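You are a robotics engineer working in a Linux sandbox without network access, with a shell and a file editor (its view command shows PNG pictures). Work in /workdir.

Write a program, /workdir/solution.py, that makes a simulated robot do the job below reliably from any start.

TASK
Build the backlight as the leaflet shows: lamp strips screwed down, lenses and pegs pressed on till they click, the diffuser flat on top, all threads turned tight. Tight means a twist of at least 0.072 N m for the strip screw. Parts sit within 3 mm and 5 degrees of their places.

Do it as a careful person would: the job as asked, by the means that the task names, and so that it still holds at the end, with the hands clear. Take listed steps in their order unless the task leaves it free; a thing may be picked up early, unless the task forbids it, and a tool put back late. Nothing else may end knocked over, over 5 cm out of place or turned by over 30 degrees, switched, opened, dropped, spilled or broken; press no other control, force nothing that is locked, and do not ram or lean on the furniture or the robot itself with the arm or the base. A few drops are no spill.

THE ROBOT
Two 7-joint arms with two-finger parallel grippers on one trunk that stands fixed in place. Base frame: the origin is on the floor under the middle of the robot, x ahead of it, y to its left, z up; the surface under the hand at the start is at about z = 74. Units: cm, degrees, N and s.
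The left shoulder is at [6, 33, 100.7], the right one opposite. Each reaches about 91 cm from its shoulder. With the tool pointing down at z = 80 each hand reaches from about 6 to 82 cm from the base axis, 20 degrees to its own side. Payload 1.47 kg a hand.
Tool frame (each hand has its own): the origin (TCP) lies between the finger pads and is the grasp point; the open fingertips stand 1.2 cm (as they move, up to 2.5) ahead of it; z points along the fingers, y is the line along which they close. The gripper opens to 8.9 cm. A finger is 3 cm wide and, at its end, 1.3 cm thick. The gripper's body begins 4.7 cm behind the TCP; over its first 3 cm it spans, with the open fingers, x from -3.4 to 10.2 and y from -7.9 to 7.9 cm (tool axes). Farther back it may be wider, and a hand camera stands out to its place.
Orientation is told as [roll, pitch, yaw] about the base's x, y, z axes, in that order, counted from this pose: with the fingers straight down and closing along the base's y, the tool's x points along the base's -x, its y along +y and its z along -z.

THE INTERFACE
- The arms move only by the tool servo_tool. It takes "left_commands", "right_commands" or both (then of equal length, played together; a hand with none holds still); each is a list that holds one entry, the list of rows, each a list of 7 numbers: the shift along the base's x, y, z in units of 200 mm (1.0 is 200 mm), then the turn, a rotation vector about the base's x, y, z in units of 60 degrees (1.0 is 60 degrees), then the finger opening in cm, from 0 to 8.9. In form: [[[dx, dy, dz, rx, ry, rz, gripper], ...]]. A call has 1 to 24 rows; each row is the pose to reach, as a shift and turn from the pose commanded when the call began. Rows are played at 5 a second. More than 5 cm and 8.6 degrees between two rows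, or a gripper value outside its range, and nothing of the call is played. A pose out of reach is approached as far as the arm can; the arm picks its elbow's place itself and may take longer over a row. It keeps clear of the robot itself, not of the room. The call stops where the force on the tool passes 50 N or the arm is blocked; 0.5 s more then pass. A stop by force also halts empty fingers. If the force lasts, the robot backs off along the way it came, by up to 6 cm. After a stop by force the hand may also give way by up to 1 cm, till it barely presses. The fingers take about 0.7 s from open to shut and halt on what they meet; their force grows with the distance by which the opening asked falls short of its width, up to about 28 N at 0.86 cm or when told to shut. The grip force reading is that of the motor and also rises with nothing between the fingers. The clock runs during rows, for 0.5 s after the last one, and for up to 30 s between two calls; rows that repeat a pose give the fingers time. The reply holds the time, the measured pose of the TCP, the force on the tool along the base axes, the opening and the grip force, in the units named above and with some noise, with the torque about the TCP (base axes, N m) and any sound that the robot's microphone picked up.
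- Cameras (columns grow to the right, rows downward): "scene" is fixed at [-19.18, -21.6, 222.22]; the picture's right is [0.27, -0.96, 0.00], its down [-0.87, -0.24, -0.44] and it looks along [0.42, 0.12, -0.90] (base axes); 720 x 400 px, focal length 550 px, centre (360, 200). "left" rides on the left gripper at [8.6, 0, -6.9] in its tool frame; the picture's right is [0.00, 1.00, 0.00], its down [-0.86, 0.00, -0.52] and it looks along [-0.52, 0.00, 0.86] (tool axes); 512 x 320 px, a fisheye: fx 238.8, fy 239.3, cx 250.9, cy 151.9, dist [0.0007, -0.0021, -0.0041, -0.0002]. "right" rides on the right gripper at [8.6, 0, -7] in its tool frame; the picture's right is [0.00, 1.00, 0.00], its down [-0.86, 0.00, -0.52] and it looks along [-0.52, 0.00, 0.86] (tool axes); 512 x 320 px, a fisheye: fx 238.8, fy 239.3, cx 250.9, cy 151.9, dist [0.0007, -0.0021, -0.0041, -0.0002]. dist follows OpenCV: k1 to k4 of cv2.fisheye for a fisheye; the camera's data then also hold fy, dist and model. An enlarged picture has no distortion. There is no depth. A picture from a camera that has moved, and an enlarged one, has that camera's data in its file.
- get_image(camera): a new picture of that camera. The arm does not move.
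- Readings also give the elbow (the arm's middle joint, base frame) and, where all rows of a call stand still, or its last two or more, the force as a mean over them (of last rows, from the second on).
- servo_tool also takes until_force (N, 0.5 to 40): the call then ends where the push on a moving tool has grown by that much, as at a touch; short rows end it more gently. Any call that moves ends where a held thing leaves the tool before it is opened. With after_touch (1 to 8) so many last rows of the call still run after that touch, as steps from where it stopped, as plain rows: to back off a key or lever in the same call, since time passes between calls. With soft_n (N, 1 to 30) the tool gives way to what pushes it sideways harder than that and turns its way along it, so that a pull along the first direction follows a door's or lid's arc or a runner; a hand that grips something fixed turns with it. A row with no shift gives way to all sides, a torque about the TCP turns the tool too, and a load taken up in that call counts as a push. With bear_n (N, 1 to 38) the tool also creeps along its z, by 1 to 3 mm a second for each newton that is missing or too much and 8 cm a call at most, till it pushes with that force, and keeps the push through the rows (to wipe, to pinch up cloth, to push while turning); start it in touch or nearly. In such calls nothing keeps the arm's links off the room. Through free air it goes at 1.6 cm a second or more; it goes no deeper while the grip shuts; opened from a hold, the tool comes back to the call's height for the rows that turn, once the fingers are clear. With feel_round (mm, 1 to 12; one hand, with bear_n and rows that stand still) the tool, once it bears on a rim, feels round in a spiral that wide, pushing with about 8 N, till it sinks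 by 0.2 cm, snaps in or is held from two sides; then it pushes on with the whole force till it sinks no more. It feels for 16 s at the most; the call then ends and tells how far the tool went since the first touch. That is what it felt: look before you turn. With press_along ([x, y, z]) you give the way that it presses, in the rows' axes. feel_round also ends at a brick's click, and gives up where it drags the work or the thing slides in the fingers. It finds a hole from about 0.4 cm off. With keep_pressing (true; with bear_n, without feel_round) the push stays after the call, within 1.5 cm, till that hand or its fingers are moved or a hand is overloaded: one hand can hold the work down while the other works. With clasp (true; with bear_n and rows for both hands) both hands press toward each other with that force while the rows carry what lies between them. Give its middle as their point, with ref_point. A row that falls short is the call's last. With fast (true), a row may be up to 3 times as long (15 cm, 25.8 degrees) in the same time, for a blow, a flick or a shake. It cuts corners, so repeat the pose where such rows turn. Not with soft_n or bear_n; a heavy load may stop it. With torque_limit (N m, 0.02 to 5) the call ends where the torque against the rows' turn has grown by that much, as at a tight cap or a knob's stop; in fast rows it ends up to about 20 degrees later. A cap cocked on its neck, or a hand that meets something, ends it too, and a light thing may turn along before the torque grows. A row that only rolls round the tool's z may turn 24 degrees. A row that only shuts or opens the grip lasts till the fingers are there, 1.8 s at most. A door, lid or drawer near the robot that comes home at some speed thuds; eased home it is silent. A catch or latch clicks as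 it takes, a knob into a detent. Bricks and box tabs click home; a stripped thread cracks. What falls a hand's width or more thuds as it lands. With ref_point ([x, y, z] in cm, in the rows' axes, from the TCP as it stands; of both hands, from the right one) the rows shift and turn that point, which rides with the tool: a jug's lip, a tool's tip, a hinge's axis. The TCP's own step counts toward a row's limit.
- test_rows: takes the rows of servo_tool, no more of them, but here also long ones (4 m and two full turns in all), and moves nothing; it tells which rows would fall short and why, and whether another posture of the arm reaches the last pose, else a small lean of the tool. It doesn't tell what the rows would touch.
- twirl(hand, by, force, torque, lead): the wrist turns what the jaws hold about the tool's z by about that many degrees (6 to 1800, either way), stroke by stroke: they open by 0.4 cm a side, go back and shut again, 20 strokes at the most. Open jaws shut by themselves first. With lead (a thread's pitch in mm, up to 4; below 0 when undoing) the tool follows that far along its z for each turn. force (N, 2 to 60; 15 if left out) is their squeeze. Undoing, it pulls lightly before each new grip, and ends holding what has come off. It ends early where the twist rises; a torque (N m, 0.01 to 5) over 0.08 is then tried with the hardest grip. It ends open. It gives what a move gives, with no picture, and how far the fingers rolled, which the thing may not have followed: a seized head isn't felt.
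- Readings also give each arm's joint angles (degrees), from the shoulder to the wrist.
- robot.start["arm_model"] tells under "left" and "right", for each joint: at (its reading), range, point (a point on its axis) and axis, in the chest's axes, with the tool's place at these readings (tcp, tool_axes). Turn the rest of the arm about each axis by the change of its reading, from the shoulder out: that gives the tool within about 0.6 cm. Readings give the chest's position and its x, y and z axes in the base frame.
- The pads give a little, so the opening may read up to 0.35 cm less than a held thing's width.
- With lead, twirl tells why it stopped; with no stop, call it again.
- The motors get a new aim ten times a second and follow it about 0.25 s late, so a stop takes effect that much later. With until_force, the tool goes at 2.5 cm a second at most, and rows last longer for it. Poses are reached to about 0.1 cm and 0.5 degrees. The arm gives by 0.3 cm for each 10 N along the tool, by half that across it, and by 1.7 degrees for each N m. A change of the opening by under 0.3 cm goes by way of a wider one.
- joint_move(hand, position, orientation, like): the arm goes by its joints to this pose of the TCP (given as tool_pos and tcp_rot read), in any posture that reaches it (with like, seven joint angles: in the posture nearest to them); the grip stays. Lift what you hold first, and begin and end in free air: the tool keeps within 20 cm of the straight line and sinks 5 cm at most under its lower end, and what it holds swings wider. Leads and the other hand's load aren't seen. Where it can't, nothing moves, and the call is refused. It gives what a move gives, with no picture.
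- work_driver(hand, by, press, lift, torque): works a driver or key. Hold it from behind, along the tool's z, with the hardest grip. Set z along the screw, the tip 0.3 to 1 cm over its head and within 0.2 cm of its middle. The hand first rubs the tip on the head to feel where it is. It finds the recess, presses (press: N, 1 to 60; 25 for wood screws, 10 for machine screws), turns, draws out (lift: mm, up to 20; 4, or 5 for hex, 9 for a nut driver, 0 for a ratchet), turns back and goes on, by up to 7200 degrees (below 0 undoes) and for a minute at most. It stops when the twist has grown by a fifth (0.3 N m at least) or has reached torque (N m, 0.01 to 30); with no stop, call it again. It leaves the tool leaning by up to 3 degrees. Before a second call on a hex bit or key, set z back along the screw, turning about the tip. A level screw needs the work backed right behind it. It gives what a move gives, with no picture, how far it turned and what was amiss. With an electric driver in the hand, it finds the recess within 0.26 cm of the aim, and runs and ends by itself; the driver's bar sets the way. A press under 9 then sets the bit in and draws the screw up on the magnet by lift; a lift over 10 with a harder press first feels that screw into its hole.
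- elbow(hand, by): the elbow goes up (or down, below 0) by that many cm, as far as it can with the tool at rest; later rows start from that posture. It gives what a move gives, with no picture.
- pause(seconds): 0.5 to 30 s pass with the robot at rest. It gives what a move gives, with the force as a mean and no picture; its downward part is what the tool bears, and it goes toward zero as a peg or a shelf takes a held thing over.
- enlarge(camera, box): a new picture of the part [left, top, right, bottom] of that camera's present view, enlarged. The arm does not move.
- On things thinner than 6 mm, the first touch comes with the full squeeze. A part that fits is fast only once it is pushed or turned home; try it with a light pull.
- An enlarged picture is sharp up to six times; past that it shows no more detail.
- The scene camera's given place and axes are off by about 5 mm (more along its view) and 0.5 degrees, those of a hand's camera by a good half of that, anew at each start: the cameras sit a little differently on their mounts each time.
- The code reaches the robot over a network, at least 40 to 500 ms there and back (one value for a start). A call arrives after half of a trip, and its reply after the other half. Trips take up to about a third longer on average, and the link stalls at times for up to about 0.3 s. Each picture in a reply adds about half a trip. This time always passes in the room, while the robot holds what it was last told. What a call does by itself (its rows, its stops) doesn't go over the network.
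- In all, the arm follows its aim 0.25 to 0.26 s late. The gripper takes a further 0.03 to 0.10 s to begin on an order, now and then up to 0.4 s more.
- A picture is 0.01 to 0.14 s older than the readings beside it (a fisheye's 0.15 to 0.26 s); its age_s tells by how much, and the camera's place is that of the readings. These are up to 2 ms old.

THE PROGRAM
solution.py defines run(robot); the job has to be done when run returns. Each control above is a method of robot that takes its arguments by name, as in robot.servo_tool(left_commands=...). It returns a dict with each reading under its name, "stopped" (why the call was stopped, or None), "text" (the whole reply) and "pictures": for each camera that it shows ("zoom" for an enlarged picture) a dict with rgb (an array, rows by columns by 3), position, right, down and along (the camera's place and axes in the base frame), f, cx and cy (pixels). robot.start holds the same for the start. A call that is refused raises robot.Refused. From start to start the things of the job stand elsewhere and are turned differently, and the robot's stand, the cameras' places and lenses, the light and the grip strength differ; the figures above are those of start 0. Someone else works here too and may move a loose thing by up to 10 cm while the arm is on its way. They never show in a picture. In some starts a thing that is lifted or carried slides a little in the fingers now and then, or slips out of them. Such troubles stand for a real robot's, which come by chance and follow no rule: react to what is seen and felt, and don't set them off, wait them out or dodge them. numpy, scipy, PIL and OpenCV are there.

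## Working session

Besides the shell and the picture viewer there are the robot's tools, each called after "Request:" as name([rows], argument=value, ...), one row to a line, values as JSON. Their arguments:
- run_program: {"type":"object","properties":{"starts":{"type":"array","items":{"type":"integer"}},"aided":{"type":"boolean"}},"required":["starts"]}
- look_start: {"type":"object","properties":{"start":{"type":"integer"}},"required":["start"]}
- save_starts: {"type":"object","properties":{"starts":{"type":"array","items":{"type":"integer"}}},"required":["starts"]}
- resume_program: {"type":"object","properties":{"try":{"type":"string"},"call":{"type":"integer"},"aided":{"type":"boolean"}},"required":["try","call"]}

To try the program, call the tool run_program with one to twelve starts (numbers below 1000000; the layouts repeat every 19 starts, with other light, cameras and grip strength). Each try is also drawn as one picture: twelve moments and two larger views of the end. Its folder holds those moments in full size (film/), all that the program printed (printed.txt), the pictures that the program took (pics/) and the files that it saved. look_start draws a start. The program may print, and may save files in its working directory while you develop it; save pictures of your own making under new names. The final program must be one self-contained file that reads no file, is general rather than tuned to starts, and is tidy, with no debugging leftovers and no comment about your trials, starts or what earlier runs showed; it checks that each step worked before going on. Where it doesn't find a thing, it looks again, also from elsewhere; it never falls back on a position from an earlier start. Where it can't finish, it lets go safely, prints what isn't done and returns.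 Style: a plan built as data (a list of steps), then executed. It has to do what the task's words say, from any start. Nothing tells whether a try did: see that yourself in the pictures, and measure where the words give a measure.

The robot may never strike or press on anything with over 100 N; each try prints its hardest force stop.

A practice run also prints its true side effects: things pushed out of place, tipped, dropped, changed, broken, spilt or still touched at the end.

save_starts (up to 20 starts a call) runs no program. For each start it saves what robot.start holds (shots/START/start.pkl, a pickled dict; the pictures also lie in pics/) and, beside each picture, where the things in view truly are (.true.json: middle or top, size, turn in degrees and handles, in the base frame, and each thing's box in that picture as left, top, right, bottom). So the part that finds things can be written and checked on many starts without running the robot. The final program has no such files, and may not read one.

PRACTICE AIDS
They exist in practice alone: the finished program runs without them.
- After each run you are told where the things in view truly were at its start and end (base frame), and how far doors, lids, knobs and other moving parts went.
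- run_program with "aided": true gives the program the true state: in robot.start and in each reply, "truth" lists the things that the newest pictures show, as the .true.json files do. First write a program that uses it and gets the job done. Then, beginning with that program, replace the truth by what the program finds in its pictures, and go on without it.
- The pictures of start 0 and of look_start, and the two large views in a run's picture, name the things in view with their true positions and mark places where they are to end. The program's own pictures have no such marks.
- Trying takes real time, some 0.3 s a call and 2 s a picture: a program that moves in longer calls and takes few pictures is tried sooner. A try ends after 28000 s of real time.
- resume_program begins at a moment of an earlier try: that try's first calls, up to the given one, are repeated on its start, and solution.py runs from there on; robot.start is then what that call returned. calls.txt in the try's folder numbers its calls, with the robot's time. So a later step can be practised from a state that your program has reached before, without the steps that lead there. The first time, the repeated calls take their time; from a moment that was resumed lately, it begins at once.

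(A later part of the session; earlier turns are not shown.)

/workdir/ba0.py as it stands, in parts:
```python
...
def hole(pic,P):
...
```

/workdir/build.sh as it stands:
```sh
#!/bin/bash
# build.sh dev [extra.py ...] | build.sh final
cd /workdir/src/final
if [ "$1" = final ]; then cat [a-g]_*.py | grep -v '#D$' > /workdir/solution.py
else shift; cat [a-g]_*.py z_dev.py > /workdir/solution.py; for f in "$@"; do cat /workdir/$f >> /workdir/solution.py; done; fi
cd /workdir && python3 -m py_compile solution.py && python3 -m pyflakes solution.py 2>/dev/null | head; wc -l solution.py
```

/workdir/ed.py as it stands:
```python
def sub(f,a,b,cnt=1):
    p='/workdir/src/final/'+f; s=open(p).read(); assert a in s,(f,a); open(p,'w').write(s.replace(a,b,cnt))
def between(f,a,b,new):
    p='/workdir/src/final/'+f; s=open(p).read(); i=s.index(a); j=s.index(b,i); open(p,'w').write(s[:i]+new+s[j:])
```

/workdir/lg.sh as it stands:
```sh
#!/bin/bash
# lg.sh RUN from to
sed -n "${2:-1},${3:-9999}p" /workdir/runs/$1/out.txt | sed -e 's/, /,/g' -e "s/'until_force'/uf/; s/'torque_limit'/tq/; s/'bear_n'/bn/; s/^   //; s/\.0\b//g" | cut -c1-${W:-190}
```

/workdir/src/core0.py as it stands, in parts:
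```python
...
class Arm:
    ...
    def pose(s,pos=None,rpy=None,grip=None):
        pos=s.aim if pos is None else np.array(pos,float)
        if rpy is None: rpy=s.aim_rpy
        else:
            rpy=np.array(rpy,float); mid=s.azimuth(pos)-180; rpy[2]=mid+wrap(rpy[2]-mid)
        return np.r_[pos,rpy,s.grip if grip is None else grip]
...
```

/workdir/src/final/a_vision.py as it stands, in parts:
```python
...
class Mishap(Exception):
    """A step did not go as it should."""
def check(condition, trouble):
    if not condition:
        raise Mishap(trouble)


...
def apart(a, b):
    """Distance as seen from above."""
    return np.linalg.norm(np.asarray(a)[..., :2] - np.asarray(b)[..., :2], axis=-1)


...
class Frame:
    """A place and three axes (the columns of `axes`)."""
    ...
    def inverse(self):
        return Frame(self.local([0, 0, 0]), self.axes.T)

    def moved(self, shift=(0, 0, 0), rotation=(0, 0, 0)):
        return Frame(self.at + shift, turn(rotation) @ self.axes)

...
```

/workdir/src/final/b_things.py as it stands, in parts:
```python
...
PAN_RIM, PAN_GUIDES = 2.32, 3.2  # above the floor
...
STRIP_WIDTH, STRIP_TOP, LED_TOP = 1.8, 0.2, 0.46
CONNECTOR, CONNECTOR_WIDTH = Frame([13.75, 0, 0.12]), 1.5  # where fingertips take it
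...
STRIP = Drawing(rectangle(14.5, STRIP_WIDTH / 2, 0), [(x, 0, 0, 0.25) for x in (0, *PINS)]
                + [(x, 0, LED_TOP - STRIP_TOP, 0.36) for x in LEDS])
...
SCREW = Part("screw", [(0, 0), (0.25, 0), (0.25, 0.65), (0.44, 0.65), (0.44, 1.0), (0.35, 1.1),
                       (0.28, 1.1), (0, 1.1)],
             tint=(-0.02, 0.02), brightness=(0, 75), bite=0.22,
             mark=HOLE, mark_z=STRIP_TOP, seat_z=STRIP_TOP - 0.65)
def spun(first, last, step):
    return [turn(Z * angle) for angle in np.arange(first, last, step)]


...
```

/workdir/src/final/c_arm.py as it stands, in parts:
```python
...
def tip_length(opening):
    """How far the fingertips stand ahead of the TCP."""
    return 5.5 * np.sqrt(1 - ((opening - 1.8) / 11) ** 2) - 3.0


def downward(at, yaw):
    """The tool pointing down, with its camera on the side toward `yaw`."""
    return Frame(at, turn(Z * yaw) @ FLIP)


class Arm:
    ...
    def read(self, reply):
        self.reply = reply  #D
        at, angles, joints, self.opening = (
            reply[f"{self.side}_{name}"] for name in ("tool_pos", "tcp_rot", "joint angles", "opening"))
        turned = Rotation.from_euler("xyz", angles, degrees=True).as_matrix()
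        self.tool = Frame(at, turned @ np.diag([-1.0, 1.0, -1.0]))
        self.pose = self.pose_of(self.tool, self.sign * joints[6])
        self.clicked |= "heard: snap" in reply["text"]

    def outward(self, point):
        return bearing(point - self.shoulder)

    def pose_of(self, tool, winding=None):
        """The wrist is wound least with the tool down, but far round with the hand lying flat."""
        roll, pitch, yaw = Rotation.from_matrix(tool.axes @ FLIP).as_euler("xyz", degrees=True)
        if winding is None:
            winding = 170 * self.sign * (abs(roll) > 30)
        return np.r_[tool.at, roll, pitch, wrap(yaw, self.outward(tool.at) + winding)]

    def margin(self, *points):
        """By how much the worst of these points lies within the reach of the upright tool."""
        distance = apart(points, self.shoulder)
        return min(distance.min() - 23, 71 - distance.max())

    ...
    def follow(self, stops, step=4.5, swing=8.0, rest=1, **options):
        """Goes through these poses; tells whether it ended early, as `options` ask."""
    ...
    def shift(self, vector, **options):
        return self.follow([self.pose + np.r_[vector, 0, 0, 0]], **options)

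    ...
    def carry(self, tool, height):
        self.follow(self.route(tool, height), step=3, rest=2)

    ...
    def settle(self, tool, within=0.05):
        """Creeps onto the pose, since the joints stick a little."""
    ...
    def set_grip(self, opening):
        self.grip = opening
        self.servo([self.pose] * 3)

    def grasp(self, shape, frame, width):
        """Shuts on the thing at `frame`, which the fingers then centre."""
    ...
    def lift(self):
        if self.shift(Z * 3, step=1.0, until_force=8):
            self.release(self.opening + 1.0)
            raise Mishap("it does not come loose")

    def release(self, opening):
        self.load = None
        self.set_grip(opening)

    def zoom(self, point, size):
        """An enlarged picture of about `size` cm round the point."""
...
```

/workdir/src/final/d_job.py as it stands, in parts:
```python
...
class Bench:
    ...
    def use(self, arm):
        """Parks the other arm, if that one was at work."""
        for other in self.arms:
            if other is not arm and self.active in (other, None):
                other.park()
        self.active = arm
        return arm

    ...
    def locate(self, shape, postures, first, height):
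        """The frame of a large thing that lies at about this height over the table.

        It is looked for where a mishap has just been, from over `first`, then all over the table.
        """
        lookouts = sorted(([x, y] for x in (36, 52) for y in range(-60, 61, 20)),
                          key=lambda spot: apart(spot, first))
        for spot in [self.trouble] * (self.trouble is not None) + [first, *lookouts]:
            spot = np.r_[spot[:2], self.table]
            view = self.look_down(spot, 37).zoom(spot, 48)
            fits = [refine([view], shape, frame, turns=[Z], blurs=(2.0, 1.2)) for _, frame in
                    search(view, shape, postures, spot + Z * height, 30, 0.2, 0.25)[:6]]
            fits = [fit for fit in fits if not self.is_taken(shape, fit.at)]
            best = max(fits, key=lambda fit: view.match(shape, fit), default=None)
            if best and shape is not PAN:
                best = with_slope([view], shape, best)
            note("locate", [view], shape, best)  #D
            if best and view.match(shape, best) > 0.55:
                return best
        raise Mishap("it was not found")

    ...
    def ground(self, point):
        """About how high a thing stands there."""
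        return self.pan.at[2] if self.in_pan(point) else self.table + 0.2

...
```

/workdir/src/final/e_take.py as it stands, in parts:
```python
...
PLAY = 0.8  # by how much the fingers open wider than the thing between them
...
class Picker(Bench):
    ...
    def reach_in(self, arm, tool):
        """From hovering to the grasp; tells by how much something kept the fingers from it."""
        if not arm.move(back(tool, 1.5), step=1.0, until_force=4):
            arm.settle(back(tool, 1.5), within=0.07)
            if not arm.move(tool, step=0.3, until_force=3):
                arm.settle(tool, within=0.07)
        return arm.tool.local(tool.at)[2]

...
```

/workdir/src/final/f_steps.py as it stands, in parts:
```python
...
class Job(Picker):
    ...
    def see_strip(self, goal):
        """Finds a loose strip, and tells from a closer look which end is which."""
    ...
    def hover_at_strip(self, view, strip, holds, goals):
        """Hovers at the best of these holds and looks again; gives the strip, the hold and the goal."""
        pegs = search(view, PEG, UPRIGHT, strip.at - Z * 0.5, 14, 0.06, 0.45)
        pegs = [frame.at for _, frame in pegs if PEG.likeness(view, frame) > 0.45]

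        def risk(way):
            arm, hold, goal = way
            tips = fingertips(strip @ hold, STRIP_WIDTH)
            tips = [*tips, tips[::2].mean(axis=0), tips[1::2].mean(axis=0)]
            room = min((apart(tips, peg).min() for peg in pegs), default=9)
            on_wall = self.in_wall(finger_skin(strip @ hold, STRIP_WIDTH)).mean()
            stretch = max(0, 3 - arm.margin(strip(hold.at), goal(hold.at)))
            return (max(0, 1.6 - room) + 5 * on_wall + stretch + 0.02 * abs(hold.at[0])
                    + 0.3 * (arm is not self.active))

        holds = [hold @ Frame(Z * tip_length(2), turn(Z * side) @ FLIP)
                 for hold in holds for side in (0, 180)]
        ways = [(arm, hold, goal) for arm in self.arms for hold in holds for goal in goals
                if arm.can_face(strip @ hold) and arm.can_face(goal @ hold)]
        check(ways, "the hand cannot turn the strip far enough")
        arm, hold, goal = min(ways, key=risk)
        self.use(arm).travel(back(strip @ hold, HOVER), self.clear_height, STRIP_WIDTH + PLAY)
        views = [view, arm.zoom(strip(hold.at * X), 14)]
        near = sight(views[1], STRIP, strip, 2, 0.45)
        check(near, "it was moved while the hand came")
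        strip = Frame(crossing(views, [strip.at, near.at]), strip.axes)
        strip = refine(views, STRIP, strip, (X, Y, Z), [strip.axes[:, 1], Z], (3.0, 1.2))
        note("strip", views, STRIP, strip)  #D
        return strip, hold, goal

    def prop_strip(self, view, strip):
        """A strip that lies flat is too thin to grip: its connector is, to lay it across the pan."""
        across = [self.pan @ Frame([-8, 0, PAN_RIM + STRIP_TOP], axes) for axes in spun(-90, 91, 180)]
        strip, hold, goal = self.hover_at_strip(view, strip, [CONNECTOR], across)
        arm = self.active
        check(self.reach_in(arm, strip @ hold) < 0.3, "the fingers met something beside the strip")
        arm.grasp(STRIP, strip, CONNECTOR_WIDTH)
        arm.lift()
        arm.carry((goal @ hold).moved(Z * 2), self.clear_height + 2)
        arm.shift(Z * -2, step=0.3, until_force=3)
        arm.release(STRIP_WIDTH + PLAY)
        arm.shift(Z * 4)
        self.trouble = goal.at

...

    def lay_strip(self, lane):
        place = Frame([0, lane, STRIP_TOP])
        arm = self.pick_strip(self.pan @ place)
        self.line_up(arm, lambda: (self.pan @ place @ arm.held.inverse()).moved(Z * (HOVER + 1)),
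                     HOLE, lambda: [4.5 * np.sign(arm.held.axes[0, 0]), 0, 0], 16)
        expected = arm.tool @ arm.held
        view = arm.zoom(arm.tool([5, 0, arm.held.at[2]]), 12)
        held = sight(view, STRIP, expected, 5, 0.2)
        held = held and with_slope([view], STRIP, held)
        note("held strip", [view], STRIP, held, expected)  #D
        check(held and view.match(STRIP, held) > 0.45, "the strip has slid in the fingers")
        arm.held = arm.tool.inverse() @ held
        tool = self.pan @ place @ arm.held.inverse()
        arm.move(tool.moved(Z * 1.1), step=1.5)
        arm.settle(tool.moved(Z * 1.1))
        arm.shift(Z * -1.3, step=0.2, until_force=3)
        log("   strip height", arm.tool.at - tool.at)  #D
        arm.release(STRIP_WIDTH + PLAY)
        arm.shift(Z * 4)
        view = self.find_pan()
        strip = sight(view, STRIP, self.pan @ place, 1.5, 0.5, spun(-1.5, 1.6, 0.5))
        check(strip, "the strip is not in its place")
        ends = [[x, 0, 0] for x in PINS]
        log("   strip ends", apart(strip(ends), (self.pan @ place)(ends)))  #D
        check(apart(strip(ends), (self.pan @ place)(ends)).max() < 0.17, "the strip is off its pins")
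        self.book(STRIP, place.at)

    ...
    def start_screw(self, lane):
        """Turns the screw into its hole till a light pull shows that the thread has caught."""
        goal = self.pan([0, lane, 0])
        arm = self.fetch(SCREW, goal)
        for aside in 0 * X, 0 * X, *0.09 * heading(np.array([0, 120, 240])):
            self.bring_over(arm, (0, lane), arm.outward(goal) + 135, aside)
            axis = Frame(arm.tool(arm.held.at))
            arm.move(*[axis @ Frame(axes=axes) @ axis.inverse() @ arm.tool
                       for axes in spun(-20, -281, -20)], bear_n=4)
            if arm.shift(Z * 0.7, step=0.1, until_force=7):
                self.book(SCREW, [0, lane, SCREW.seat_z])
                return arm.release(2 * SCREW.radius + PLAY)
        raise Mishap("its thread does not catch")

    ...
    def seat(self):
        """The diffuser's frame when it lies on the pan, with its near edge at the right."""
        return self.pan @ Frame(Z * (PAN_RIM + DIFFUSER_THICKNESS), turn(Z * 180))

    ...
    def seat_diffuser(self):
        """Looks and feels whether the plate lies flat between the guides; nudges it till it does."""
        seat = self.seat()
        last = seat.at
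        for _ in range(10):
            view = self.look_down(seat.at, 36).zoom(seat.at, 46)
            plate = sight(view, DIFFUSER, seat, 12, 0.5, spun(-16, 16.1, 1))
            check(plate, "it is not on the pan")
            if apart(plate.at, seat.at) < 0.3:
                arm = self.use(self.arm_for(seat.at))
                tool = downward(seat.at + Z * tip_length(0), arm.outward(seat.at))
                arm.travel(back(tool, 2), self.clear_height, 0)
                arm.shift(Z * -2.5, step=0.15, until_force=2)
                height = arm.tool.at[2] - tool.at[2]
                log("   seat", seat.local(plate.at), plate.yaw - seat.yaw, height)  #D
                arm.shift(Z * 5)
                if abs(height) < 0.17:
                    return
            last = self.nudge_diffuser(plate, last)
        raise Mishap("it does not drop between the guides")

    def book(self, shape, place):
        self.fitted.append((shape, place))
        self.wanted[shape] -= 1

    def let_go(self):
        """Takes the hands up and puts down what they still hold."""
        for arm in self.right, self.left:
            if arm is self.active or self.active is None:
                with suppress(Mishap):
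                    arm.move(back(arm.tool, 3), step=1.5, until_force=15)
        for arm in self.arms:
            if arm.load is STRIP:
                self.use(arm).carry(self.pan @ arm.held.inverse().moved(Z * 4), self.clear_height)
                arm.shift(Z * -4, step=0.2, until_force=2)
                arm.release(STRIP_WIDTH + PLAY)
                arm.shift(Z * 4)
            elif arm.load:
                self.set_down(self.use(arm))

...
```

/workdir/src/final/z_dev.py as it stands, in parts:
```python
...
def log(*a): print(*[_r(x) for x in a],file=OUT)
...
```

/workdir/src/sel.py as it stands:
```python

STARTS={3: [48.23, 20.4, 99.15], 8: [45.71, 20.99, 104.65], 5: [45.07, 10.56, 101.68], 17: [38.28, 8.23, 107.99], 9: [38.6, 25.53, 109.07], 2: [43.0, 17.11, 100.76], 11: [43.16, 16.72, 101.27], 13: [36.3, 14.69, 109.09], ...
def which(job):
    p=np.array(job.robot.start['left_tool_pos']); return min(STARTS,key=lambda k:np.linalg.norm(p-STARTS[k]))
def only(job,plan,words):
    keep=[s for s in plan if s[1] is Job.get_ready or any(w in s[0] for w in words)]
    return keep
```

```bash
cd /workdir; W=200 ./lg.sh 026_start7 1 200
```

```text
START 7
== find the pan and set the cameras right ()
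locate PAN [3] [0.79] [42.22,-15.11,74.88] y-90.4 t0 TRUE [42.1,-14.8] [74,78] -90 0
sight PAN_MARKS [4] [0.85] [42.28,-15.01,74.88] y-90.5 t0 d [0.06,0.11,0] TRUE [42.1,-14.8] [74,78] -90 0
> l {uf: 3} [42.27,-15.02,77.35,-0.2,0,-53.1] F [-0.4,1.2,1] w 0 STOP
floor 74.92
calibrated left 21 [0.22,0.04,0.27,-0.03,0.11,-0.29,-0.16,0.23,0.31] [0,0.01,0.03]
calibrated right 21 [-0,0.09,0.01,-0.18,-0.28,0.06,-0.01,0.07,-0.25] [0,0.01,0.02]
-- done; call 32 t 72.2 rt 71
== lay a lamp strip on its pins (4.5,)
locate STRIP [15] [0.88] [44.71,25.72,76.04] y0.2 t0 TRUE [44.8,25.7] [75.6,76.6] 0 0
sight STRIP [16] [0.92] [44.74,25.7,76.04] y0.2 t0 d [0.04,-0.01,0] TRUE [44.8,25.7] [75.6,76.6] 0 0
sight STRIP [17] [0.84] [45,25.7,76.04] y0.2 t0 d [0.26,0,0] TRUE [44.8,25.7] [75.6,76.6] 0 0
strip STRIP [16,17] [0.93,0.96] [44.78,25.71,75.75] y0.2 t0 TRUE [44.8,25.7] [75.6,76.6] 0 0
> l {uf: 4} [44.72,25.74,79.01,0.3,0.5,0.1] F [0.2,0.1,0] w 2.55 
settled 1 [-0.01,0.04,-0.07,0,0.23,0.08]
> l {uf: 3} [44.76,25.74,77.89,-0.4,0.4,0.1] F [0.6,0,0] w 2.55 STOP
sight STRIP [18] [0.94] [44.71,25.67,75.75] y0.2 t0 d [-0.06,-0.04,0] TRUE [44.8,25.7] [75.6,76.6] 0 0
strip STRIP [16,18] [0.93,0.95] [44.76,25.69,75.8] y0.1 t0 TRUE [44.8,25.7] [75.6,76.6] 0 0
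> l {uf: 4} [58.56,25.65,79.82,0,0.2,0.1] F [0.6,-0.5,-0.2] w 2.55 
settled 2 [0.03,-0.01,0,-0,0.05,0.01]
> l {uf: 3} [58.51,25.72,78.39,0,0.2,0.1] F [0.4,-0.5,0] w 2.55 
settled 0 [0.01,-0.01,-0.03,-0,0.05,0.01]
grasp 1.38 1.5 [-13.74,0,2.64]
> l {uf: 8} [58.49,25.72,81.37,0,0.2,0.1] F [-0.1,-0.6,-0.4] w 1.38 
> l {uf: 3} [28.35,-6.53,80,-0.2,0.1,-180.4] F [1,-0.3,0.5] w 1.38 
locate STRIP [19] [0.74] [42.05,-6.62,77.4] y-0.2 t1 TRUE [42.1,-6.6] [77.2,78.2] 180 0
sight STRIP [20] [0.9] [41.98,-6.63,77.4] y179.8 t1 d [-0.07,-0,0] TRUE [42.1,-6.6] [77.2,78.2] 180 0
sight STRIP [21] [0.74] [42.09,-6.6,77.4] y179.8 t1 d [0.12,0.03,0] TRUE [42.1,-6.6] [77.2,78.2] 180 0
strip STRIP [20,21] [0.91,0.94] [42.04,-6.6,77.46] y179.8 t0 TRUE [42.1,-6.6] [77.2,78.2] 180 0
> l {uf: 4} [42.08,-6.66,80.85,-0.1,0.1,-180.2] F [-0.2,-0.1,0] w 2.58 
settled 1 [-0.04,0.05,-0.05,0.1,-0.06,0.01]
> l {uf: 3} [42.07,-6.51,79.37,-0.1,0.1,-180.2] F [-0.2,0.2,0.6] w 2.58 
settled 1 [0.01,0.01,0.03,0.1,-0.06,0.01]
settled 2 [-0,-0,-0.02,0.1,-0.06,0.01]
grasp 1.79 1.8 [0.01,-0,2.17]
> l {uf: 8} [42.02,-6.55,82.56,-0.1,0.1,-180.2] F [-0.4,-0.7,0] w 1.79 
sight HOLE [22] [0.98] [42.11,-19.26,74.92] y0 t0 d [0.02,-0.05,0]
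sight STRIP [23] [0.91] [46.7,-14.78,79.62] y-90.5 t0 d [0.04,0.01,0] TRUE [46.7,-14.8] [79.4,80.4] -91 0
held strip STRIP [23] [0.91] [46.7,-14.78,79.62] y-90.5 t0 d [0.04,0.01,0] TRUE [46.7,-14.8] [79.4,80.4] -91 0
settled 1 [-0.01,0.01,-0.02,-0.1,0.06,-0.33]
> l {uf: 3} [46.62,-14.79,77.44,0,0,-90.1] F [-0.1,-0.1,1.8] w 1.79 STOP
strip height [0.02,0.01,0.15]
locate PAN [24] [0.81] [42.11,-14.81,74.92] y-90.2 t0 TRUE [42.1,-14.8] [74,78] -90 0
sight PAN_MARKS [25] [0.87] [42.1,-14.78,74.92] y-90.2 t0 d [-0.01,0.04,0] TRUE [42.1,-14.8] [74,78] -90 0
sight STRIP [25] [0.87] [46.59,-14.76,75.12] y-90 t0 d [-0.01,0.03,0] TRUE [46.6,-14.8] [74.9,75.9] -90 0
strip ends [0.05,0.03]
-- done; call 81 t 171.9 rt 190
== lay a lamp strip on its pins (-4.5,)
locate STRIP [26] [0.89] [44.82,22.23,76.04] y0.2 t0 TRUE [44.8,22.3] [75.6,76.6] 0 0
sight STRIP [27] [0.91] [44.8,22.27,76.04] y0.2 t0 d [-0.03,0.04,0] TRUE [44.8,22.3] [75.6,76.6] 0 0
sight STRIP [28] [0.86] [45.04,22.27,76.04] y0.2 t0 d [0.25,0.01,0] TRUE [44.8,22.3] [75.6,76.6] 0 0
strip STRIP [27,28] [0.93,0.96] [44.83,22.27,75.76] y0.2 t0 TRUE [44.8,22.3] [75.6,76.6] 0 0
> l {uf: 4} [44.84,22.33,79.1,-0.1,0.4,0.1] F [-0.2,-0.9,0.5] w 2.55 
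settled 0 [0,-0.06,0.01,0.1,-0.15,0.09]
> l {uf: 3} [44.94,22.21,77.55,-0.1,0.4,0.1] F [0.6,-0.2,0.4] w 2.55 
settled 1 [-0.02,0.03,0.06,-0.3,0.15,-0.01]
settled 2 [0,-0.01,0.02,0.1,-0.15,-0.41]
grasp 1.81 1.8 [0.01,0,2.13]
> l {uf: 8} [44.81,22.23,80.88,-0.1,0.4,0.6] F [-0.2,0.6,0] w 1.81 
sight HOLE [29] [0.97] [42.09,-19.27,74.92] y0 t0 d [0,0.01,0]
sight STRIP [30] [0.86] [37.63,-14.73,79.62] y-90.2 t0 d [0.02,-0.02,0] TRUE [37.6,-14.7] [79.4,80.6] -90 0
held strip STRIP [30] [0.92] [37.6,-14.72,79.58] y-89.7 t0 d [-0.01,-0.01,-0.04] TRUE [37.6,-14.7] [79.4,80.6] -90 0
settled 5 [-0.07,-0.09,0.05,0.1,0.06,-0.44]
> l {uf: 3} [37.62,-14.73,77.4,0,0.3,-90.2] F [0.5,0.1,1.3] w 1.81 STOP
strip height [0,0.02,0.11]
locate PAN [31] [0.8] [42.09,-14.81,74.92] y-90.2 t0 TRUE [42.1,-14.8] [74,78] -90 0
sight PAN_MARKS [32] [0.82] [42.09,-14.77,74.92] y-90.2 t0 d [0.01,0.04,0] TRUE [42.1,-14.8] [74,78] -90 0
sight STRIP [32] [0.89] [37.59,-14.74,75.12] y-90.1 t0 d [-0,0.02,0] TRUE [37.6,-14.7] [74.9,75.9] -90 0
strip ends [0.03,0.02]
-- done; call 110 t 222.8 rt 253
== start a screw (4.5,)
scan screw [41] [0.6] [57.31,17.53,75.07] y0 t0
scan screw [41] [0.58] [52.81,17.52,75.07] y0 t0
scan screw [43] [0.66] [62.85,20.94,75.07] y0 t0 TRUE [62.9,21] [74,75.1] -4 0
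scan screw [43] [0.61] [63.3,14.65,75.07] y0 t0 TRUE [63.3,14.5] [74,75.1] 21 0
scan screw [46] [0.57] [57.27,13.52,75.07] y0 t0
scan screw [63] [0.55] [68.94,-55.91,75.07] y0 t0
  seen screw 0.66* 0.61* 0.60(57,18) 0.58(53,18) 0.57(57,14) 0.55(69,-56)
 true [(62.9,21,74,0),(63.3,14.5,74,0)]
  seen lens 
 true [(27.1,24,74,0),(60.1,-1.7,74,0),(27.3,8,74,0),(51.2,30.7,74,0),(31.1,10.4,74.4,0),(33.5,29.5,74,0),(60.6,-21.7,74,0),(60.9,-7.8,74,0)]
  seen peg 
 true [(32.3,16.6,74.4,0),(27.2,-10.1,74,0),(39.6,17.8,74.4,0),(27.1,-5.4,74,0)]
identify screw [65] [0.79] [62.93,21.04,75.1] y0 t0 TRUE [62.9,21] [74,75.1] -4 0
grasp fit yaw 0 lean 0 offset 0.3 w 0.88 risk 1.26 refused 0
sight screw [66] [0.82] [63.05,21.02,75.1] y0 t0 d [0.12,-0.01,0] TRUE [62.9,21] [74,75.1] -4 0
   fits [(0,0.8),(7,0.81),(180,0.54)]
hover screw [65,66] [0.77,0.83] [62.95,21.03,74.95] y0 t0 d [0.02,-0.01,-0.15] TRUE [62.9,21] [74,75.1] -4 0
> l {uf: 4} [62.68,21.01,78.79,0.3,0,0.1] F [-0.1,-0.1,0] w 1.63 
settled 0 [-0.03,0.02,-0.06,-0.3,0,-0.1]
> l {uf: 3} [62.77,21.02,77.25,-0.1,0.3,0.1] F [-0.5,0.3,-0.5] w 1.63 
settled 2 [-0.06,0.01,-0.04,0.4,0.1,-0.1]
grasp 0.88 0.88 [0.24,-0,2.32]
> l {uf: 8} [62.65,21.06,80.21,0.1,0.1,-0.4] F [0,0.2,-0.3] w 0.88 
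sight HOLE [67] [0.87] [46.63,-14.79,75.12] y0 t0 d [0.04,-0.01,0]
sight screw [68] [0.74] [46.63,-14.88,79.16] y85.2 t0 d [0.04,-0.01,0] TRUE [46.6,-14.9] [78.2,79.4] 81 2
held screw [68] [0.74] [46.63,-14.88,79.16] y85.2 t0 d [0.04,-0.01,0] TRUE [46.6,-14.9] [78.2,79.4] 81 2
> l {uf: 3} [46.58,-14.96,78.58,0,0,85.8] F [0.2,-0.7,-0.1] w 0.88 
settled 5 [0.02,0.05,-0.01,0,-0.1,0.05]
> l {uf: 3} [46.47,-14.97,78.06,-0,-0.2,85.3] F [0.2,-0.2,-1] w 0.88 STOP
touch [-0.11,0.05,0.44]
> l {bn: 4} [46.37,-14.62,78,-0.2,-0.3,-47.7] F [-1.4,0.8,3.1] w 0.88 
> l {bn: 4} [46.72,-14.84,77.97,0.2,-0.4,-194.7] F [-2.5,1.1,4.2] w 0.88 
> l {uf: 7} [46.84,-14.73,78.29,0.1,-0.3,-194.5] F [0.4,0.6,-6.4] w 0.88 
> l {} [46.8,-14.98,82.76,0.5,0.1,-134.2] F [0.2,0.3,-0.5] w 0 STOP stopped in row 12 (left hand): the held thing left the tool; the commanded pose is now the measured one
!! MISHAP start a screw the left hand lost what it held
> l {uf: 15} [46.77,-15.03,85.81,0.6,0,-134.2] F [0.4,-0.7,-0.3] w 0 
scan screw [69] [0.66] [47.04,-14.74,75.75] y0 t0 TRUE [47,-14.7] [74.8,75.9] -147 0
== start a screw (4.5,)
identify screw [73] [0.95] [47.03,-14.68,75.75] y0 t0 TRUE [47,-14.7] [74.8,75.9] -147 0
grasp fit yaw -130 lean 0 offset 0 w 0.88 risk 0.73 refused 0
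sight screw [74] [0.78] [47,-14.74,75.75] y0 t0 d [-0.03,-0.06,0] TRUE [47,-14.7] [74.8,75.9] -147 0
   fits [(0,0.86),(1,0.86),(180,0.55)]
hover screw [73,74] [0.94,0.78] [47.03,-14.69,75.66] y0 t0 d [0,-0,-0.09] TRUE [47,-14.7] [74.8,75.9] -147 0
> l {uf: 4} [47.04,-14.69,79.38,-0.2,0.2,-130.1] F [0,0,-0.6] w 1.6 
settled 0 [-0.01,0,0.06,0.2,-0.2,0.1]
> l {uf: 3} [46.99,-14.62,77.99,-0.2,0.2,-130.1] F [-0.5,0,0.5] w 1.6 
settled 3 [0.04,0.04,0.01,0.2,-0.2,0.1]
grasp 0.88 0.88 [-0.05,-0,2.27]
> l {uf: 8} [46.99,-14.63,80.94,-0.2,0.2,-129.6] F [-0.6,0.5,-6.6] w 0.91 
> l {} [46.93,-14.83,82.5,0.1,-0.2,-100.9] F [0.2,-0.1,-0.3] w 0.01 STOP stopped in row 7 (left hand): the held thing left the tool; the commanded pose is now the measured one
!! MISHAP start a screw the left hand lost what it held
> l {uf: 15} [46.92,-14.82,85.47,0.1,-0.2,-100.9] F [1.5,1.3,0.2] w 0.01 
scan screw [75] [0.56] [47.05,-14.38,75.75] y0 t0 TRUE [46.9,-14.3] [74.8,75.9] -139 0
== start a screw (4.5,)
identify screw [79] [0.5] [57.24,17.52,75.1] y0 t180
!! MISHAP start a screw it is not where it was seen
> l {uf: 15} [57.48,24.3,92.56,-0.2,-19.2,-92] F [-0.1,0,-0.1] w 8.86 
scan screw [80] [0.59] [48.8,17.48,75.07] y0 t0
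> l {uf: 15} [56.85,30.26,99.4,0.2,-19,-85.5] F [-0.2,0.2,0.3] w 8.86 
```

```bash
cd /workdir; W=170 ./lg.sh 026_start8 10 75 | grep -v settled; echo; W=170 ./lg.sh 026_start12 10 70 | grep -v settled
```

```text
== putdown ()
locate STRIP [15] [0.89] [39.74,20.77,76.03] y-0 t0 TRUE [39.8,20.7] [75.6,76.6] 0 0
sight STRIP [16] [0.92] [39.69,20.74,76.03] y-0 t0 d [-0.06,-0.02,0] TRUE [39.8,20.7] [75.6,76.6] 0 0
sight STRIP [17] [0.89] [39.9,20.79,76.03] y-0 t0 d [0.21,0.05,0] TRUE [39.8,20.7] [75.6,76.6] 0 0
strip STRIP [16,17] [0.92,0.95] [39.71,20.78,75.79] y0 t0 TRUE [39.8,20.7] [75.6,76.6] 0 0
> r {uf: 4} [39.6,20.68,79.1,0,0,-0.2] F [0,0.6,-0.5] w 2.55 
> r {uf: 3} [39.62,20.79,77.67,-0.2,0.4,0.2] F [0.1,-1.1,-0.1] w 2.55 
grasp 1.79 1.8 [0.01,-0,2.12]
> r {uf: 8} [39.84,20.81,81.02,0.1,0.3,0] F [-0.5,-0.2,-1.2] w 1.79 
> r {uf: 15} [39.73,20.79,83.91,-0,0.3,0] F [0.5,-0.6,0.9] w 1.79 
> r {uf: 2} [37.3,-21,77.44,0.1,-0.2,-90] F [0.8,-0.1,-0.2] w 1.79 STOP
-- done; call 56 t 115.3 rt 122
== lay a lamp strip on its pins (4.5,)
locate STRIP [18] [0.87] [39.71,17.34,76.03] y0.1 t0 TRUE [39.8,17.3] [75.6,76.6] 0 0
sight STRIP [19] [0.91] [39.7,17.29,76.03] y0.1 t0 d [-0.01,-0.05,0] TRUE [39.8,17.3] [75.6,76.6] 0 0
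sight STRIP [20] [0.87] [39.89,17.31,76.03] y0.1 t0 d [0.2,0.02,0] TRUE [39.8,17.3] [75.6,76.6] 0 0
strip STRIP [19,20] [0.93,0.94] [39.71,17.31,75.8] y0.2 t0 TRUE [39.8,17.3] [75.6,76.6] 0 0
> r {uf: 4} [39.69,17.29,79.16,0.2,0.1,0.2] F [0.3,-0.3,-0.6] w 2.54 
> r {uf: 3} [39.74,17.33,77.6,0.2,0.1,0.1] F [-0.1,0.1,-0.6] w 2.54 
grasp 1.82 1.8 [0.02,-0,2.1]
> r {uf: 8} [39.74,17.27,80.95,-0.3,0.2,0.6] F [-0.5,-0.5,0.3] w 1.82 
sight HOLE [21] NONE
locate PAN [22] [0.85] [37.35,-20.97,74.91] y-89.9 t0 TRUE [37.3,-21] [74,78] -90 0
sight PAN_MARKS [23] [0.36] [37.32,-20.93,74.91] y-89.9 t0 d [-0.02,0.04,0] TRUE [37.3,-21] [74,78] -90 0
> r {} [40.01,-28.84,93.67,-1,-0.4,-79] F [0.2,0.5,0.5] w 0.7 STOP stopped in row 14 (right hand): the held thing left the tool; the commanded pose is now the measured on
!! MISHAP lay a lamp strip on its pins the right hand lost what it held
> r {uf: 15} [40.06,-29.08,96.76,-0.8,-0.2,-79.2] F [-0.3,0.1,0.3] w 0.7 
== lay a lamp strip on its pins (4.5,)
locate STRIP [24] [0.72] [38.61,-29.92,76.44] y106.2 t5 TRUE [38.7,-29.9] [74.9,78.8] -74 6
sight STRIP [25] [0.75] [38.59,-29.85,76.44] y106.2 t5 d [-0.02,0.07,0] TRUE [38.7,-29.9] [74.9,78.8] -74 6
sight STRIP [26] [0.72] [38.68,-29.91,76.44] y106.2 t5 d [0.08,-0.06,0] TRUE [38.7,-29.9] [74.9,78.8] -74 6
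strip STRIP [25,26] [0.75,0.86] [38.63,-29.8,76.59] y106.2 t6 TRUE [38.7,-29.9] [74.9,78.8] -74 6
> r {uf: 4} [38.63,-29.53,79.95,0.2,5.7,106.2] F [-0.5,-0.2,0.4] w 2.58 
> r {uf: 3} [38.44,-29.52,78.36,-0.4,5.6,106.1] F [0.5,0.4,0.6] w 2.58 
grasp 1.82 1.8 [0.04,-0,2.13]
> r {uf: 8} [38.54,-29.62,81.67,0.2,5.7,106.1] F [0.2,0,-0.8] w 1.82 
sight HOLE [27] [-0.05] [38.29,-25.01,74.91] y0 t0 d [0.94,0.46,0]
locate PAN [28] [0.85] [37.38,-20.97,74.91] y-89.9 t0 TRUE [37.3,-21] [74,78] -90 0
sight PAN_MARKS [29] [0.38] [37.34,-20.94,74.91] y-90 t0 d [-0.04,0.03,0] TRUE [37.3,-21] [74,78] -90 0
sight HOLE [30] NONE
locate PAN [31] [0.85] [37.38,-20.94,74.91] y-89.9 t0 TRUE [37.3,-21] [74,78] -90 0
sight PAN_MARKS [32] [0.37] [37.35,-20.92,74.91] y-90.2 t0 d [-0.03,0.02,0] TRUE [37.3,-21] [74,78] -90 0
sight HOLE [33] [-0.03] [36.45,-24.48,74.91] y0 t0 d [-0.93,0.96,0]
locate PAN [34] [0.85] [37.37,-20.94,74.91] y-89.9 t0 TRUE [37.3,-21] [74,78] -90 0
sight PAN_MARKS [35] [0.36] [37.35,-20.93,74.91] y-90 t0 d [-0.02,0.02,0] TRUE [37.3,-21] [74,78] -90 0
!! MISHAP lay a lamp strip on its pins its place in the pan was not seen
> l {uf: 15} [33.98,-15.01,104.49,0.2,-19.2,-60] F [-0.1,0.1,0] w 8.89 
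> r {uf: 2} [37.3,-20.98,78.23,0,0.1,-90] F [0.3,-0.8,0.8] w 1.82 STOP
== lay a lamp strip on its pins (4.5,)
locate STRIP [36] [0.91] [37.09,-20.88,76.03] y90 t0 TRUE [37.3,-20.9] [75.3,76.9] 90 1
sight STRIP [37] [0.92] [37.14,-20.88,76.03] y89.9 t0 d [0.05,-0.01,0] TRUE [37.3,-20.9] [75.3,76.9] 90 1
sight STRIP [38] [0.88] [37.19,-20.7,76.03] y89.9 t0 d [0.05,0.18,0] TRUE [37.3,-20.9] [75.3,76.9] 90 1
strip STRIP [37,38] [0.94,0.95] [37.18,-20.83,75.78] y90 t1 TRUE [37.3,-20.9] [75.3,76.9] 90 1
> r {uf: 4} [37.21,-20.62,79.14,-0.1,1.6,89.9] F [0.1,0.6,-0.9] w 2.57 
> r {uf: 3} [37.12,-20.73,77.59,-0.2,1.6,89.9] F [0,0,-0.1] w 2.57 

== putdown ()
locate STRIP [15] [0.88] [39.87,25.67,76.02] y-0.1 t0 TRUE [39.8,25.7] [75.6,76.6] 0 0
sight STRIP [16] [0.91] [39.81,25.7,76.02] y0.1 t0 d [-0.07,0.03,0] TRUE [39.8,25.7] [75.6,76.6] 0 0
sight STRIP [17] [0.83] [40.08,25.67,76.02] y0.1 t0 d [0.28,-0.03,0] TRUE [39.8,25.7] [75.6,76.6] 0 0
strip STRIP [16,17] [0.92,0.95] [39.81,25.68,75.74] y0.1 t0 TRUE [39.8,25.7] [75.6,76.6] 0 0
> l {uf: 4} [39.81,25.7,79.12,0.1,0.1,0.1] F [0.2,0.5,0.6] w 2.56 
> l {uf: 3} [39.75,25.65,77.53,0.1,0.1,0.1] F [-0.1,-0.3,0.4] w 2.56 
grasp 1.82 1.8 [-0,0,2.14]
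> l {uf: 8} [39.89,25.64,80.87,0.2,0,0] F [-0.3,-0.8,0.2] w 1.82 
> l {uf: 15} [39.8,25.68,83.82,0.2,0,0] F [-0.6,-0.9,-0.3] w 1.82 
> l {uf: 2} [38.22,-15.75,77.44,0.1,-0.3,-87.3] F [-0.3,0.4,0.5] w 1.82 STOP
-- done; call 55 t 133.9 rt 133
== lay a lamp strip on its pins (4.5,)
locate STRIP [18] [0.88] [39.84,22.07,76.02] y0.2 t0 TRUE [39.8,22.1] [75.6,76.6] 0 0
sight STRIP [19] [0.91] [39.85,22.12,76.02] y0.3 t0 d [0.01,0.04,0] TRUE [39.8,22.1] [75.6,76.6] 0 0
sight STRIP [20] [0.82] [40.06,22.11,76.02] y0.3 t0 d [0.22,-0.01,0] TRUE [39.8,22.1] [75.6,76.6] 0 0
strip STRIP [19,20] [0.93,0.94] [39.84,22.11,75.78] y0.3 t0 TRUE [39.8,22.1] [75.6,76.6] 0 0
> l {uf: 4} [39.92,22.13,79.15,-0.1,-0.2,0] F [-0.4,0.2,-0.2] w 2.57 
> l {uf: 3} [39.82,22.18,77.57,-0.1,-0.1,0.4] F [-0.2,0.1,0.4] w 2.57 
grasp 1.83 1.8 [-0.02,0,2.18]
> l {uf: 8} [39.78,22.17,80.96,-0.1,-0.1,-0.1] F [0.6,-0.2,-0.4] w 1.83 
sight HOLE [21] NONE
locate PAN [22] [0.83] [38.3,-15.77,74.9] y-87.4 t0 TRUE [38.2,-15.7] [74,78] -87 0
sight PAN_MARKS [23] [0.34] [38.3,-15.73,74.9] y-87.2 t0 d [-0,0.04,0] TRUE [38.2,-15.7] [74,78] -87 0
sight HOLE [24] NONE
> l {} [39.4,4.66,95.33,0.1,-0.6,-50.2] F [1.2,1.8,3.1] w 0.73 STOP heard: thud stopped in row 9 (left hand): the held thing left the tool; the commanded pose is now the 
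!! MISHAP lay a lamp strip on its pins the left hand lost what it held
> l {uf: 15} [39.26,4.28,98.01,0,-0.2,-50.8] F [-0.3,-0.7,-1.1] w 0.73 
== lay a lamp strip on its pins (4.5,)
locate STRIP [25] [0.47] [37.53,6.49,76.02] y-43.8 t0
locate STRIP [26] [0.38] [32.89,10.02,76.02] y136.3 t0
locate STRIP [27] [0.48] [37.64,5.8,76.02] y136.2 t0
locate STRIP [28] [0.45] [36.9,5.77,76.02] y136.1 t0
locate STRIP [29] [0.33] [46.37,37.05,76.02] y-178.5 t0
locate STRIP [30] [0.4] [58.25,36.57,76.02] y-0.1 t0
locate STRIP [31] [0.51] [38.06,-11.98,76.02] y92.9 t0
locate STRIP [32] [0.45] [38.52,-11.78,76.02] y93.3 t0
locate STRIP [33] [0.33] [30.66,49.98,76.02] y0.6 t0
locate STRIP [34] [0.36] [57.99,50.15,76.02] y177.6 t0
locate STRIP [35] [0.79] [38.26,-15.81,75.01] y92.8 t0 TRUE [38.2,-15.8] [74.9,75.9] -87 0
sight STRIP [36] [0.9] [38.26,-15.84,75.01] y-87.2 t0 d [0,-0.03,0] TRUE [38.2,-15.8] [74.9,75.9] -87 0
sight STRIP [37] [0.92] [38.25,-15.78,75.01] y-87.2 t0 d [-0.01,0.06,0] TRUE [38.2,-15.8] [74.9,75.9] -87 0
strip STRIP [36,37] [0.9,0.93] [38.25,-15.84,75.08] y-87.2 t0 TRUE [38.2,-15.8] [74.9,75.9] -87 0
> l {uf: 4} [38.24,-15.76,78.4,-0.1,0.2,-87.3] F [-0.2,0.5,-0.8] w 2.56 
> l {uf: 3} [38.26,-15.87,77.4,0.1,0,-87.4] F [0.2,-0.1,0.4] w 2.56 STOP
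sight STRIP [38] [0.86] [38.3,-15.83,75.08] y-87.2 t0 d [0.05,0,0] TRUE [38.2,-15.8] [74.9,75.9] -87 0
strip STRIP [36,38] [0.9,0.81] [38.28,-15.84,75.04] y-87.1 t0 TRUE [38.2,-15.8] [74.9,75.9] -87 0
> r {uf: 4} [39.03,-29.52,79.21,-0,0.1,-87.1] F [-0.7,-0.2,-0.2] w 2.55 
> r {uf: 3} [38.86,-29.57,77.73,0.4,-0.1,-87.1] F [0.3,0,0.1] w 2.55 
grasp 1.37 1.5 [-13.76,-0,2.55]
> r {uf: 8} [38.91,-29.62,80.69,0,-0.3,-87.1] F [-0.5,-0.3,-0.6] w 1.37 
> r {uf: 3} [24.45,-8.04,80.33,-0.6,0.5,182.8] F [7.7,8.5,-1] w 1.85 
```

```bash
cd /workdir; cat ed.py; python3 - <<'E'
exec(open('ed.py').read())
sub('c_arm.py','''        at, angles, joints, self.opening = (
            reply[f"{self.side}_{name}"] for name in ("tool_pos", "tcp_rot", "joint angles", "opening"))
''','''        names = "tool_pos", "tcp_rot", "joint angles", "opening", "contact_force"
        at, angles, joints, self.opening, self.force = (reply[f"{self.side}_{n}"] for n in names)
''')
sub('c_arm.py','step=1.0, until_force=8','step=1.0, until_force=4.5')
sub('f_steps.py','''            if arm.shift(Z * 0.7, step=0.1, until_force=7):
                self.book(SCREW, [0, lane, SCREW.seat_z])
''','''            arm.shift(Z * 0.45, step=0.15, rest=3)
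            log("   pull", arm.force[2], arm.tool.at)  #D
            if arm.force[2] < -2:
                self.book(SCREW, [0, lane, SCREW.seat_z])
                arm.shift(Z * -0.15)
''')
sub('f_steps.py','''            stretch = max(0, 3 - arm.margin(strip(hold.at), goal(hold.at)))
            return (max(0, 1.6 - room) + 5 * on_wall + stretch + 0.02 * abs(hold.at[0])
''','''            stretch = max(0, 3 - arm.margin(strip(hold.at), goal(hold.at)))
            swing = abs(arm.pose_of(goal @ hold)[5] - arm.pose_of(strip @ hold)[5]) / 50
            return (max(0, 1.6 - room) + 5 * on_wall + stretch + swing + 0.02 * abs(hold.at[0])
''')
between('f_steps.py','    def prop_strip(','    def lay_strip(','''    def bridges(self):
        """Where a strip can wait, across the pan's walls."""
        return [self.pan @ Frame([-8, 0, PAN_RIM + STRIP_TOP], axes) for axes in spun(-90, 91, 180)]

    def bridge_strip(self, arm):
        tool = min((bridge @ arm.held.inverse() for bridge in self.bridges()),
                   key=lambda tool: abs(arm.pose_of(tool)[5] - arm.pose[5]))
        arm.carry(tool.moved(Z * 2), self.clear_height + 1)
        arm.shift(Z * -2, step=0.3, until_force=3)
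        arm.release(STRIP_WIDTH + PLAY)
        arm.shift(Z * 4)

    def pick_strip(self, goal):
        """A strip that lies flat is too thin to grip; it is first propped up by its connector."""
        holds = [Frame([along, 0, -0.35]) for along in (0, 1.5, -1.5, 3, -3)]
        for _ in range(2):
            view, strip = self.see_strip(goal)
            strip, hold = self.hover_at_strip(view, strip, holds, [goal])
            arm = self.active
            if strip.at[2] > self.ground(strip.at) + 0.5 and self.reach_in(arm, strip @ hold) < 0.1:
                arm.grasp(STRIP, strip, STRIP_WIDTH)
                arm.lift()
                return arm
            arm.shift(Z * 3)
            strip, hold = self.hover_at_strip(view, strip, [CONNECTOR], self.bridges())
            arm = self.active
            check(self.reach_in(arm, strip @ hold) < 0.3, "the fingers met something beside it")
            arm.grasp(STRIP, strip, CONNECTOR_WIDTH)
            arm.lift()
            self.bridge_strip(arm)
            self.trouble = self.pan.at
        raise Mishap("the fingers met something beside the strip")

''')
sub('f_steps.py','''looks again; gives the strip, the hold and the goal."""''','''looks again; gives the strip and the hold."""''')
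sub('f_steps.py','arm, hold, goal = min(ways, key=risk)','arm, hold, _ = min(ways, key=risk)')
sub('f_steps.py','return strip, hold, goal','return strip, hold')
sub('f_steps.py','''                self.use(arm).carry(self.pan @ arm.held.inverse().moved(Z * 4), self.clear_height)
                arm.shift(Z * -4, step=0.2, until_force=2)
                arm.release(STRIP_WIDTH + PLAY)
                arm.shift(Z * 4)
''','''                self.bridge_strip(self.use(arm))
''')
sub('d_job.py','''        It is looked for where a mishap has just been, from over `first`, then all over the table.
''','''        After a mishap it is looked for in the pan and where that was; then from over `first`, and
        then all over the table.
''')
sub('d_job.py','''        for spot in [self.trouble] * (self.trouble is not None) + [first, *lookouts]:
''','''        for spot in ([] if self.trouble is None else [self.pan.at, self.trouble]) + [first, *lookouts]:
''')
sub('f_steps.py','if apart(plate.at, seat.at) < 0.3:','if apart(plate.at, seat.at) < 0.6:')
E
cat > src/t5.py <<'E'
def truth_of(arm,word,at):
    T=[t for t in arm.zoom(at,5).picture['truth'] if word in t['name']]
    return [(t['centre'],t['yaw'],t['tilt'],t['foot_top_z']) for t in T if apart(t['centre'],at)<3]
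def dev_tight(job,arm,hole):
    if which(job) not in (7,8): return
    log('TIGHT',truth_of(arm,'screw',hole))
    first=arm.outward(hole)+60
    arm.follow([np.r_[arm.pose[:5],first]],swing=23); arm.settle(downward(hole+Z*(tip_length(1)+0.1),first))
    arm.set_grip(0); M=[]
    for k in range(8):
        arm.follow([np.r_[hole[:2],arm.pose[2:5],first-(0,3,6,10,15,30,60,90)[k]]],rest=3)
        M.append(arm.reply[arm.side+'_moment'][2])
    log('TIGHT M',M,'grip',arm.reply[arm.side+'_grip_force'],np.array(arm.reply[arm.side+'_contact_force']))
    arm.set_grip(1.7); log('TIGHT',truth_of(arm,'screw',hole))
    if job.wanted[SCREW]==0:
        r=arm.robot.twirl(hand=arm.side,by=60,force=28,torque=0.12,lead=0.8); arm.read(r); log('TIGHT',r['text'][:400].replace('\n','|'))
        log('TIGHT',truth_of(arm,'screw',hole))
ATTEMPTS=4
E
./build.sh dev src/sel.py src/t5.py
```

```text
def sub(f,a,b,cnt=1):
    p='/workdir/src/final/'+f; s=open(p).read(); assert a in s,(f,a); open(p,'w').write(s.replace(a,b,cnt))
def between(f,a,b,new):
    p='/workdir/src/final/'+f; s=open(p).read(); i=s.index(a); j=s.index(b,i); open(p,'w').write(s[:i]+new+s[j:])
1602 solution.py
```

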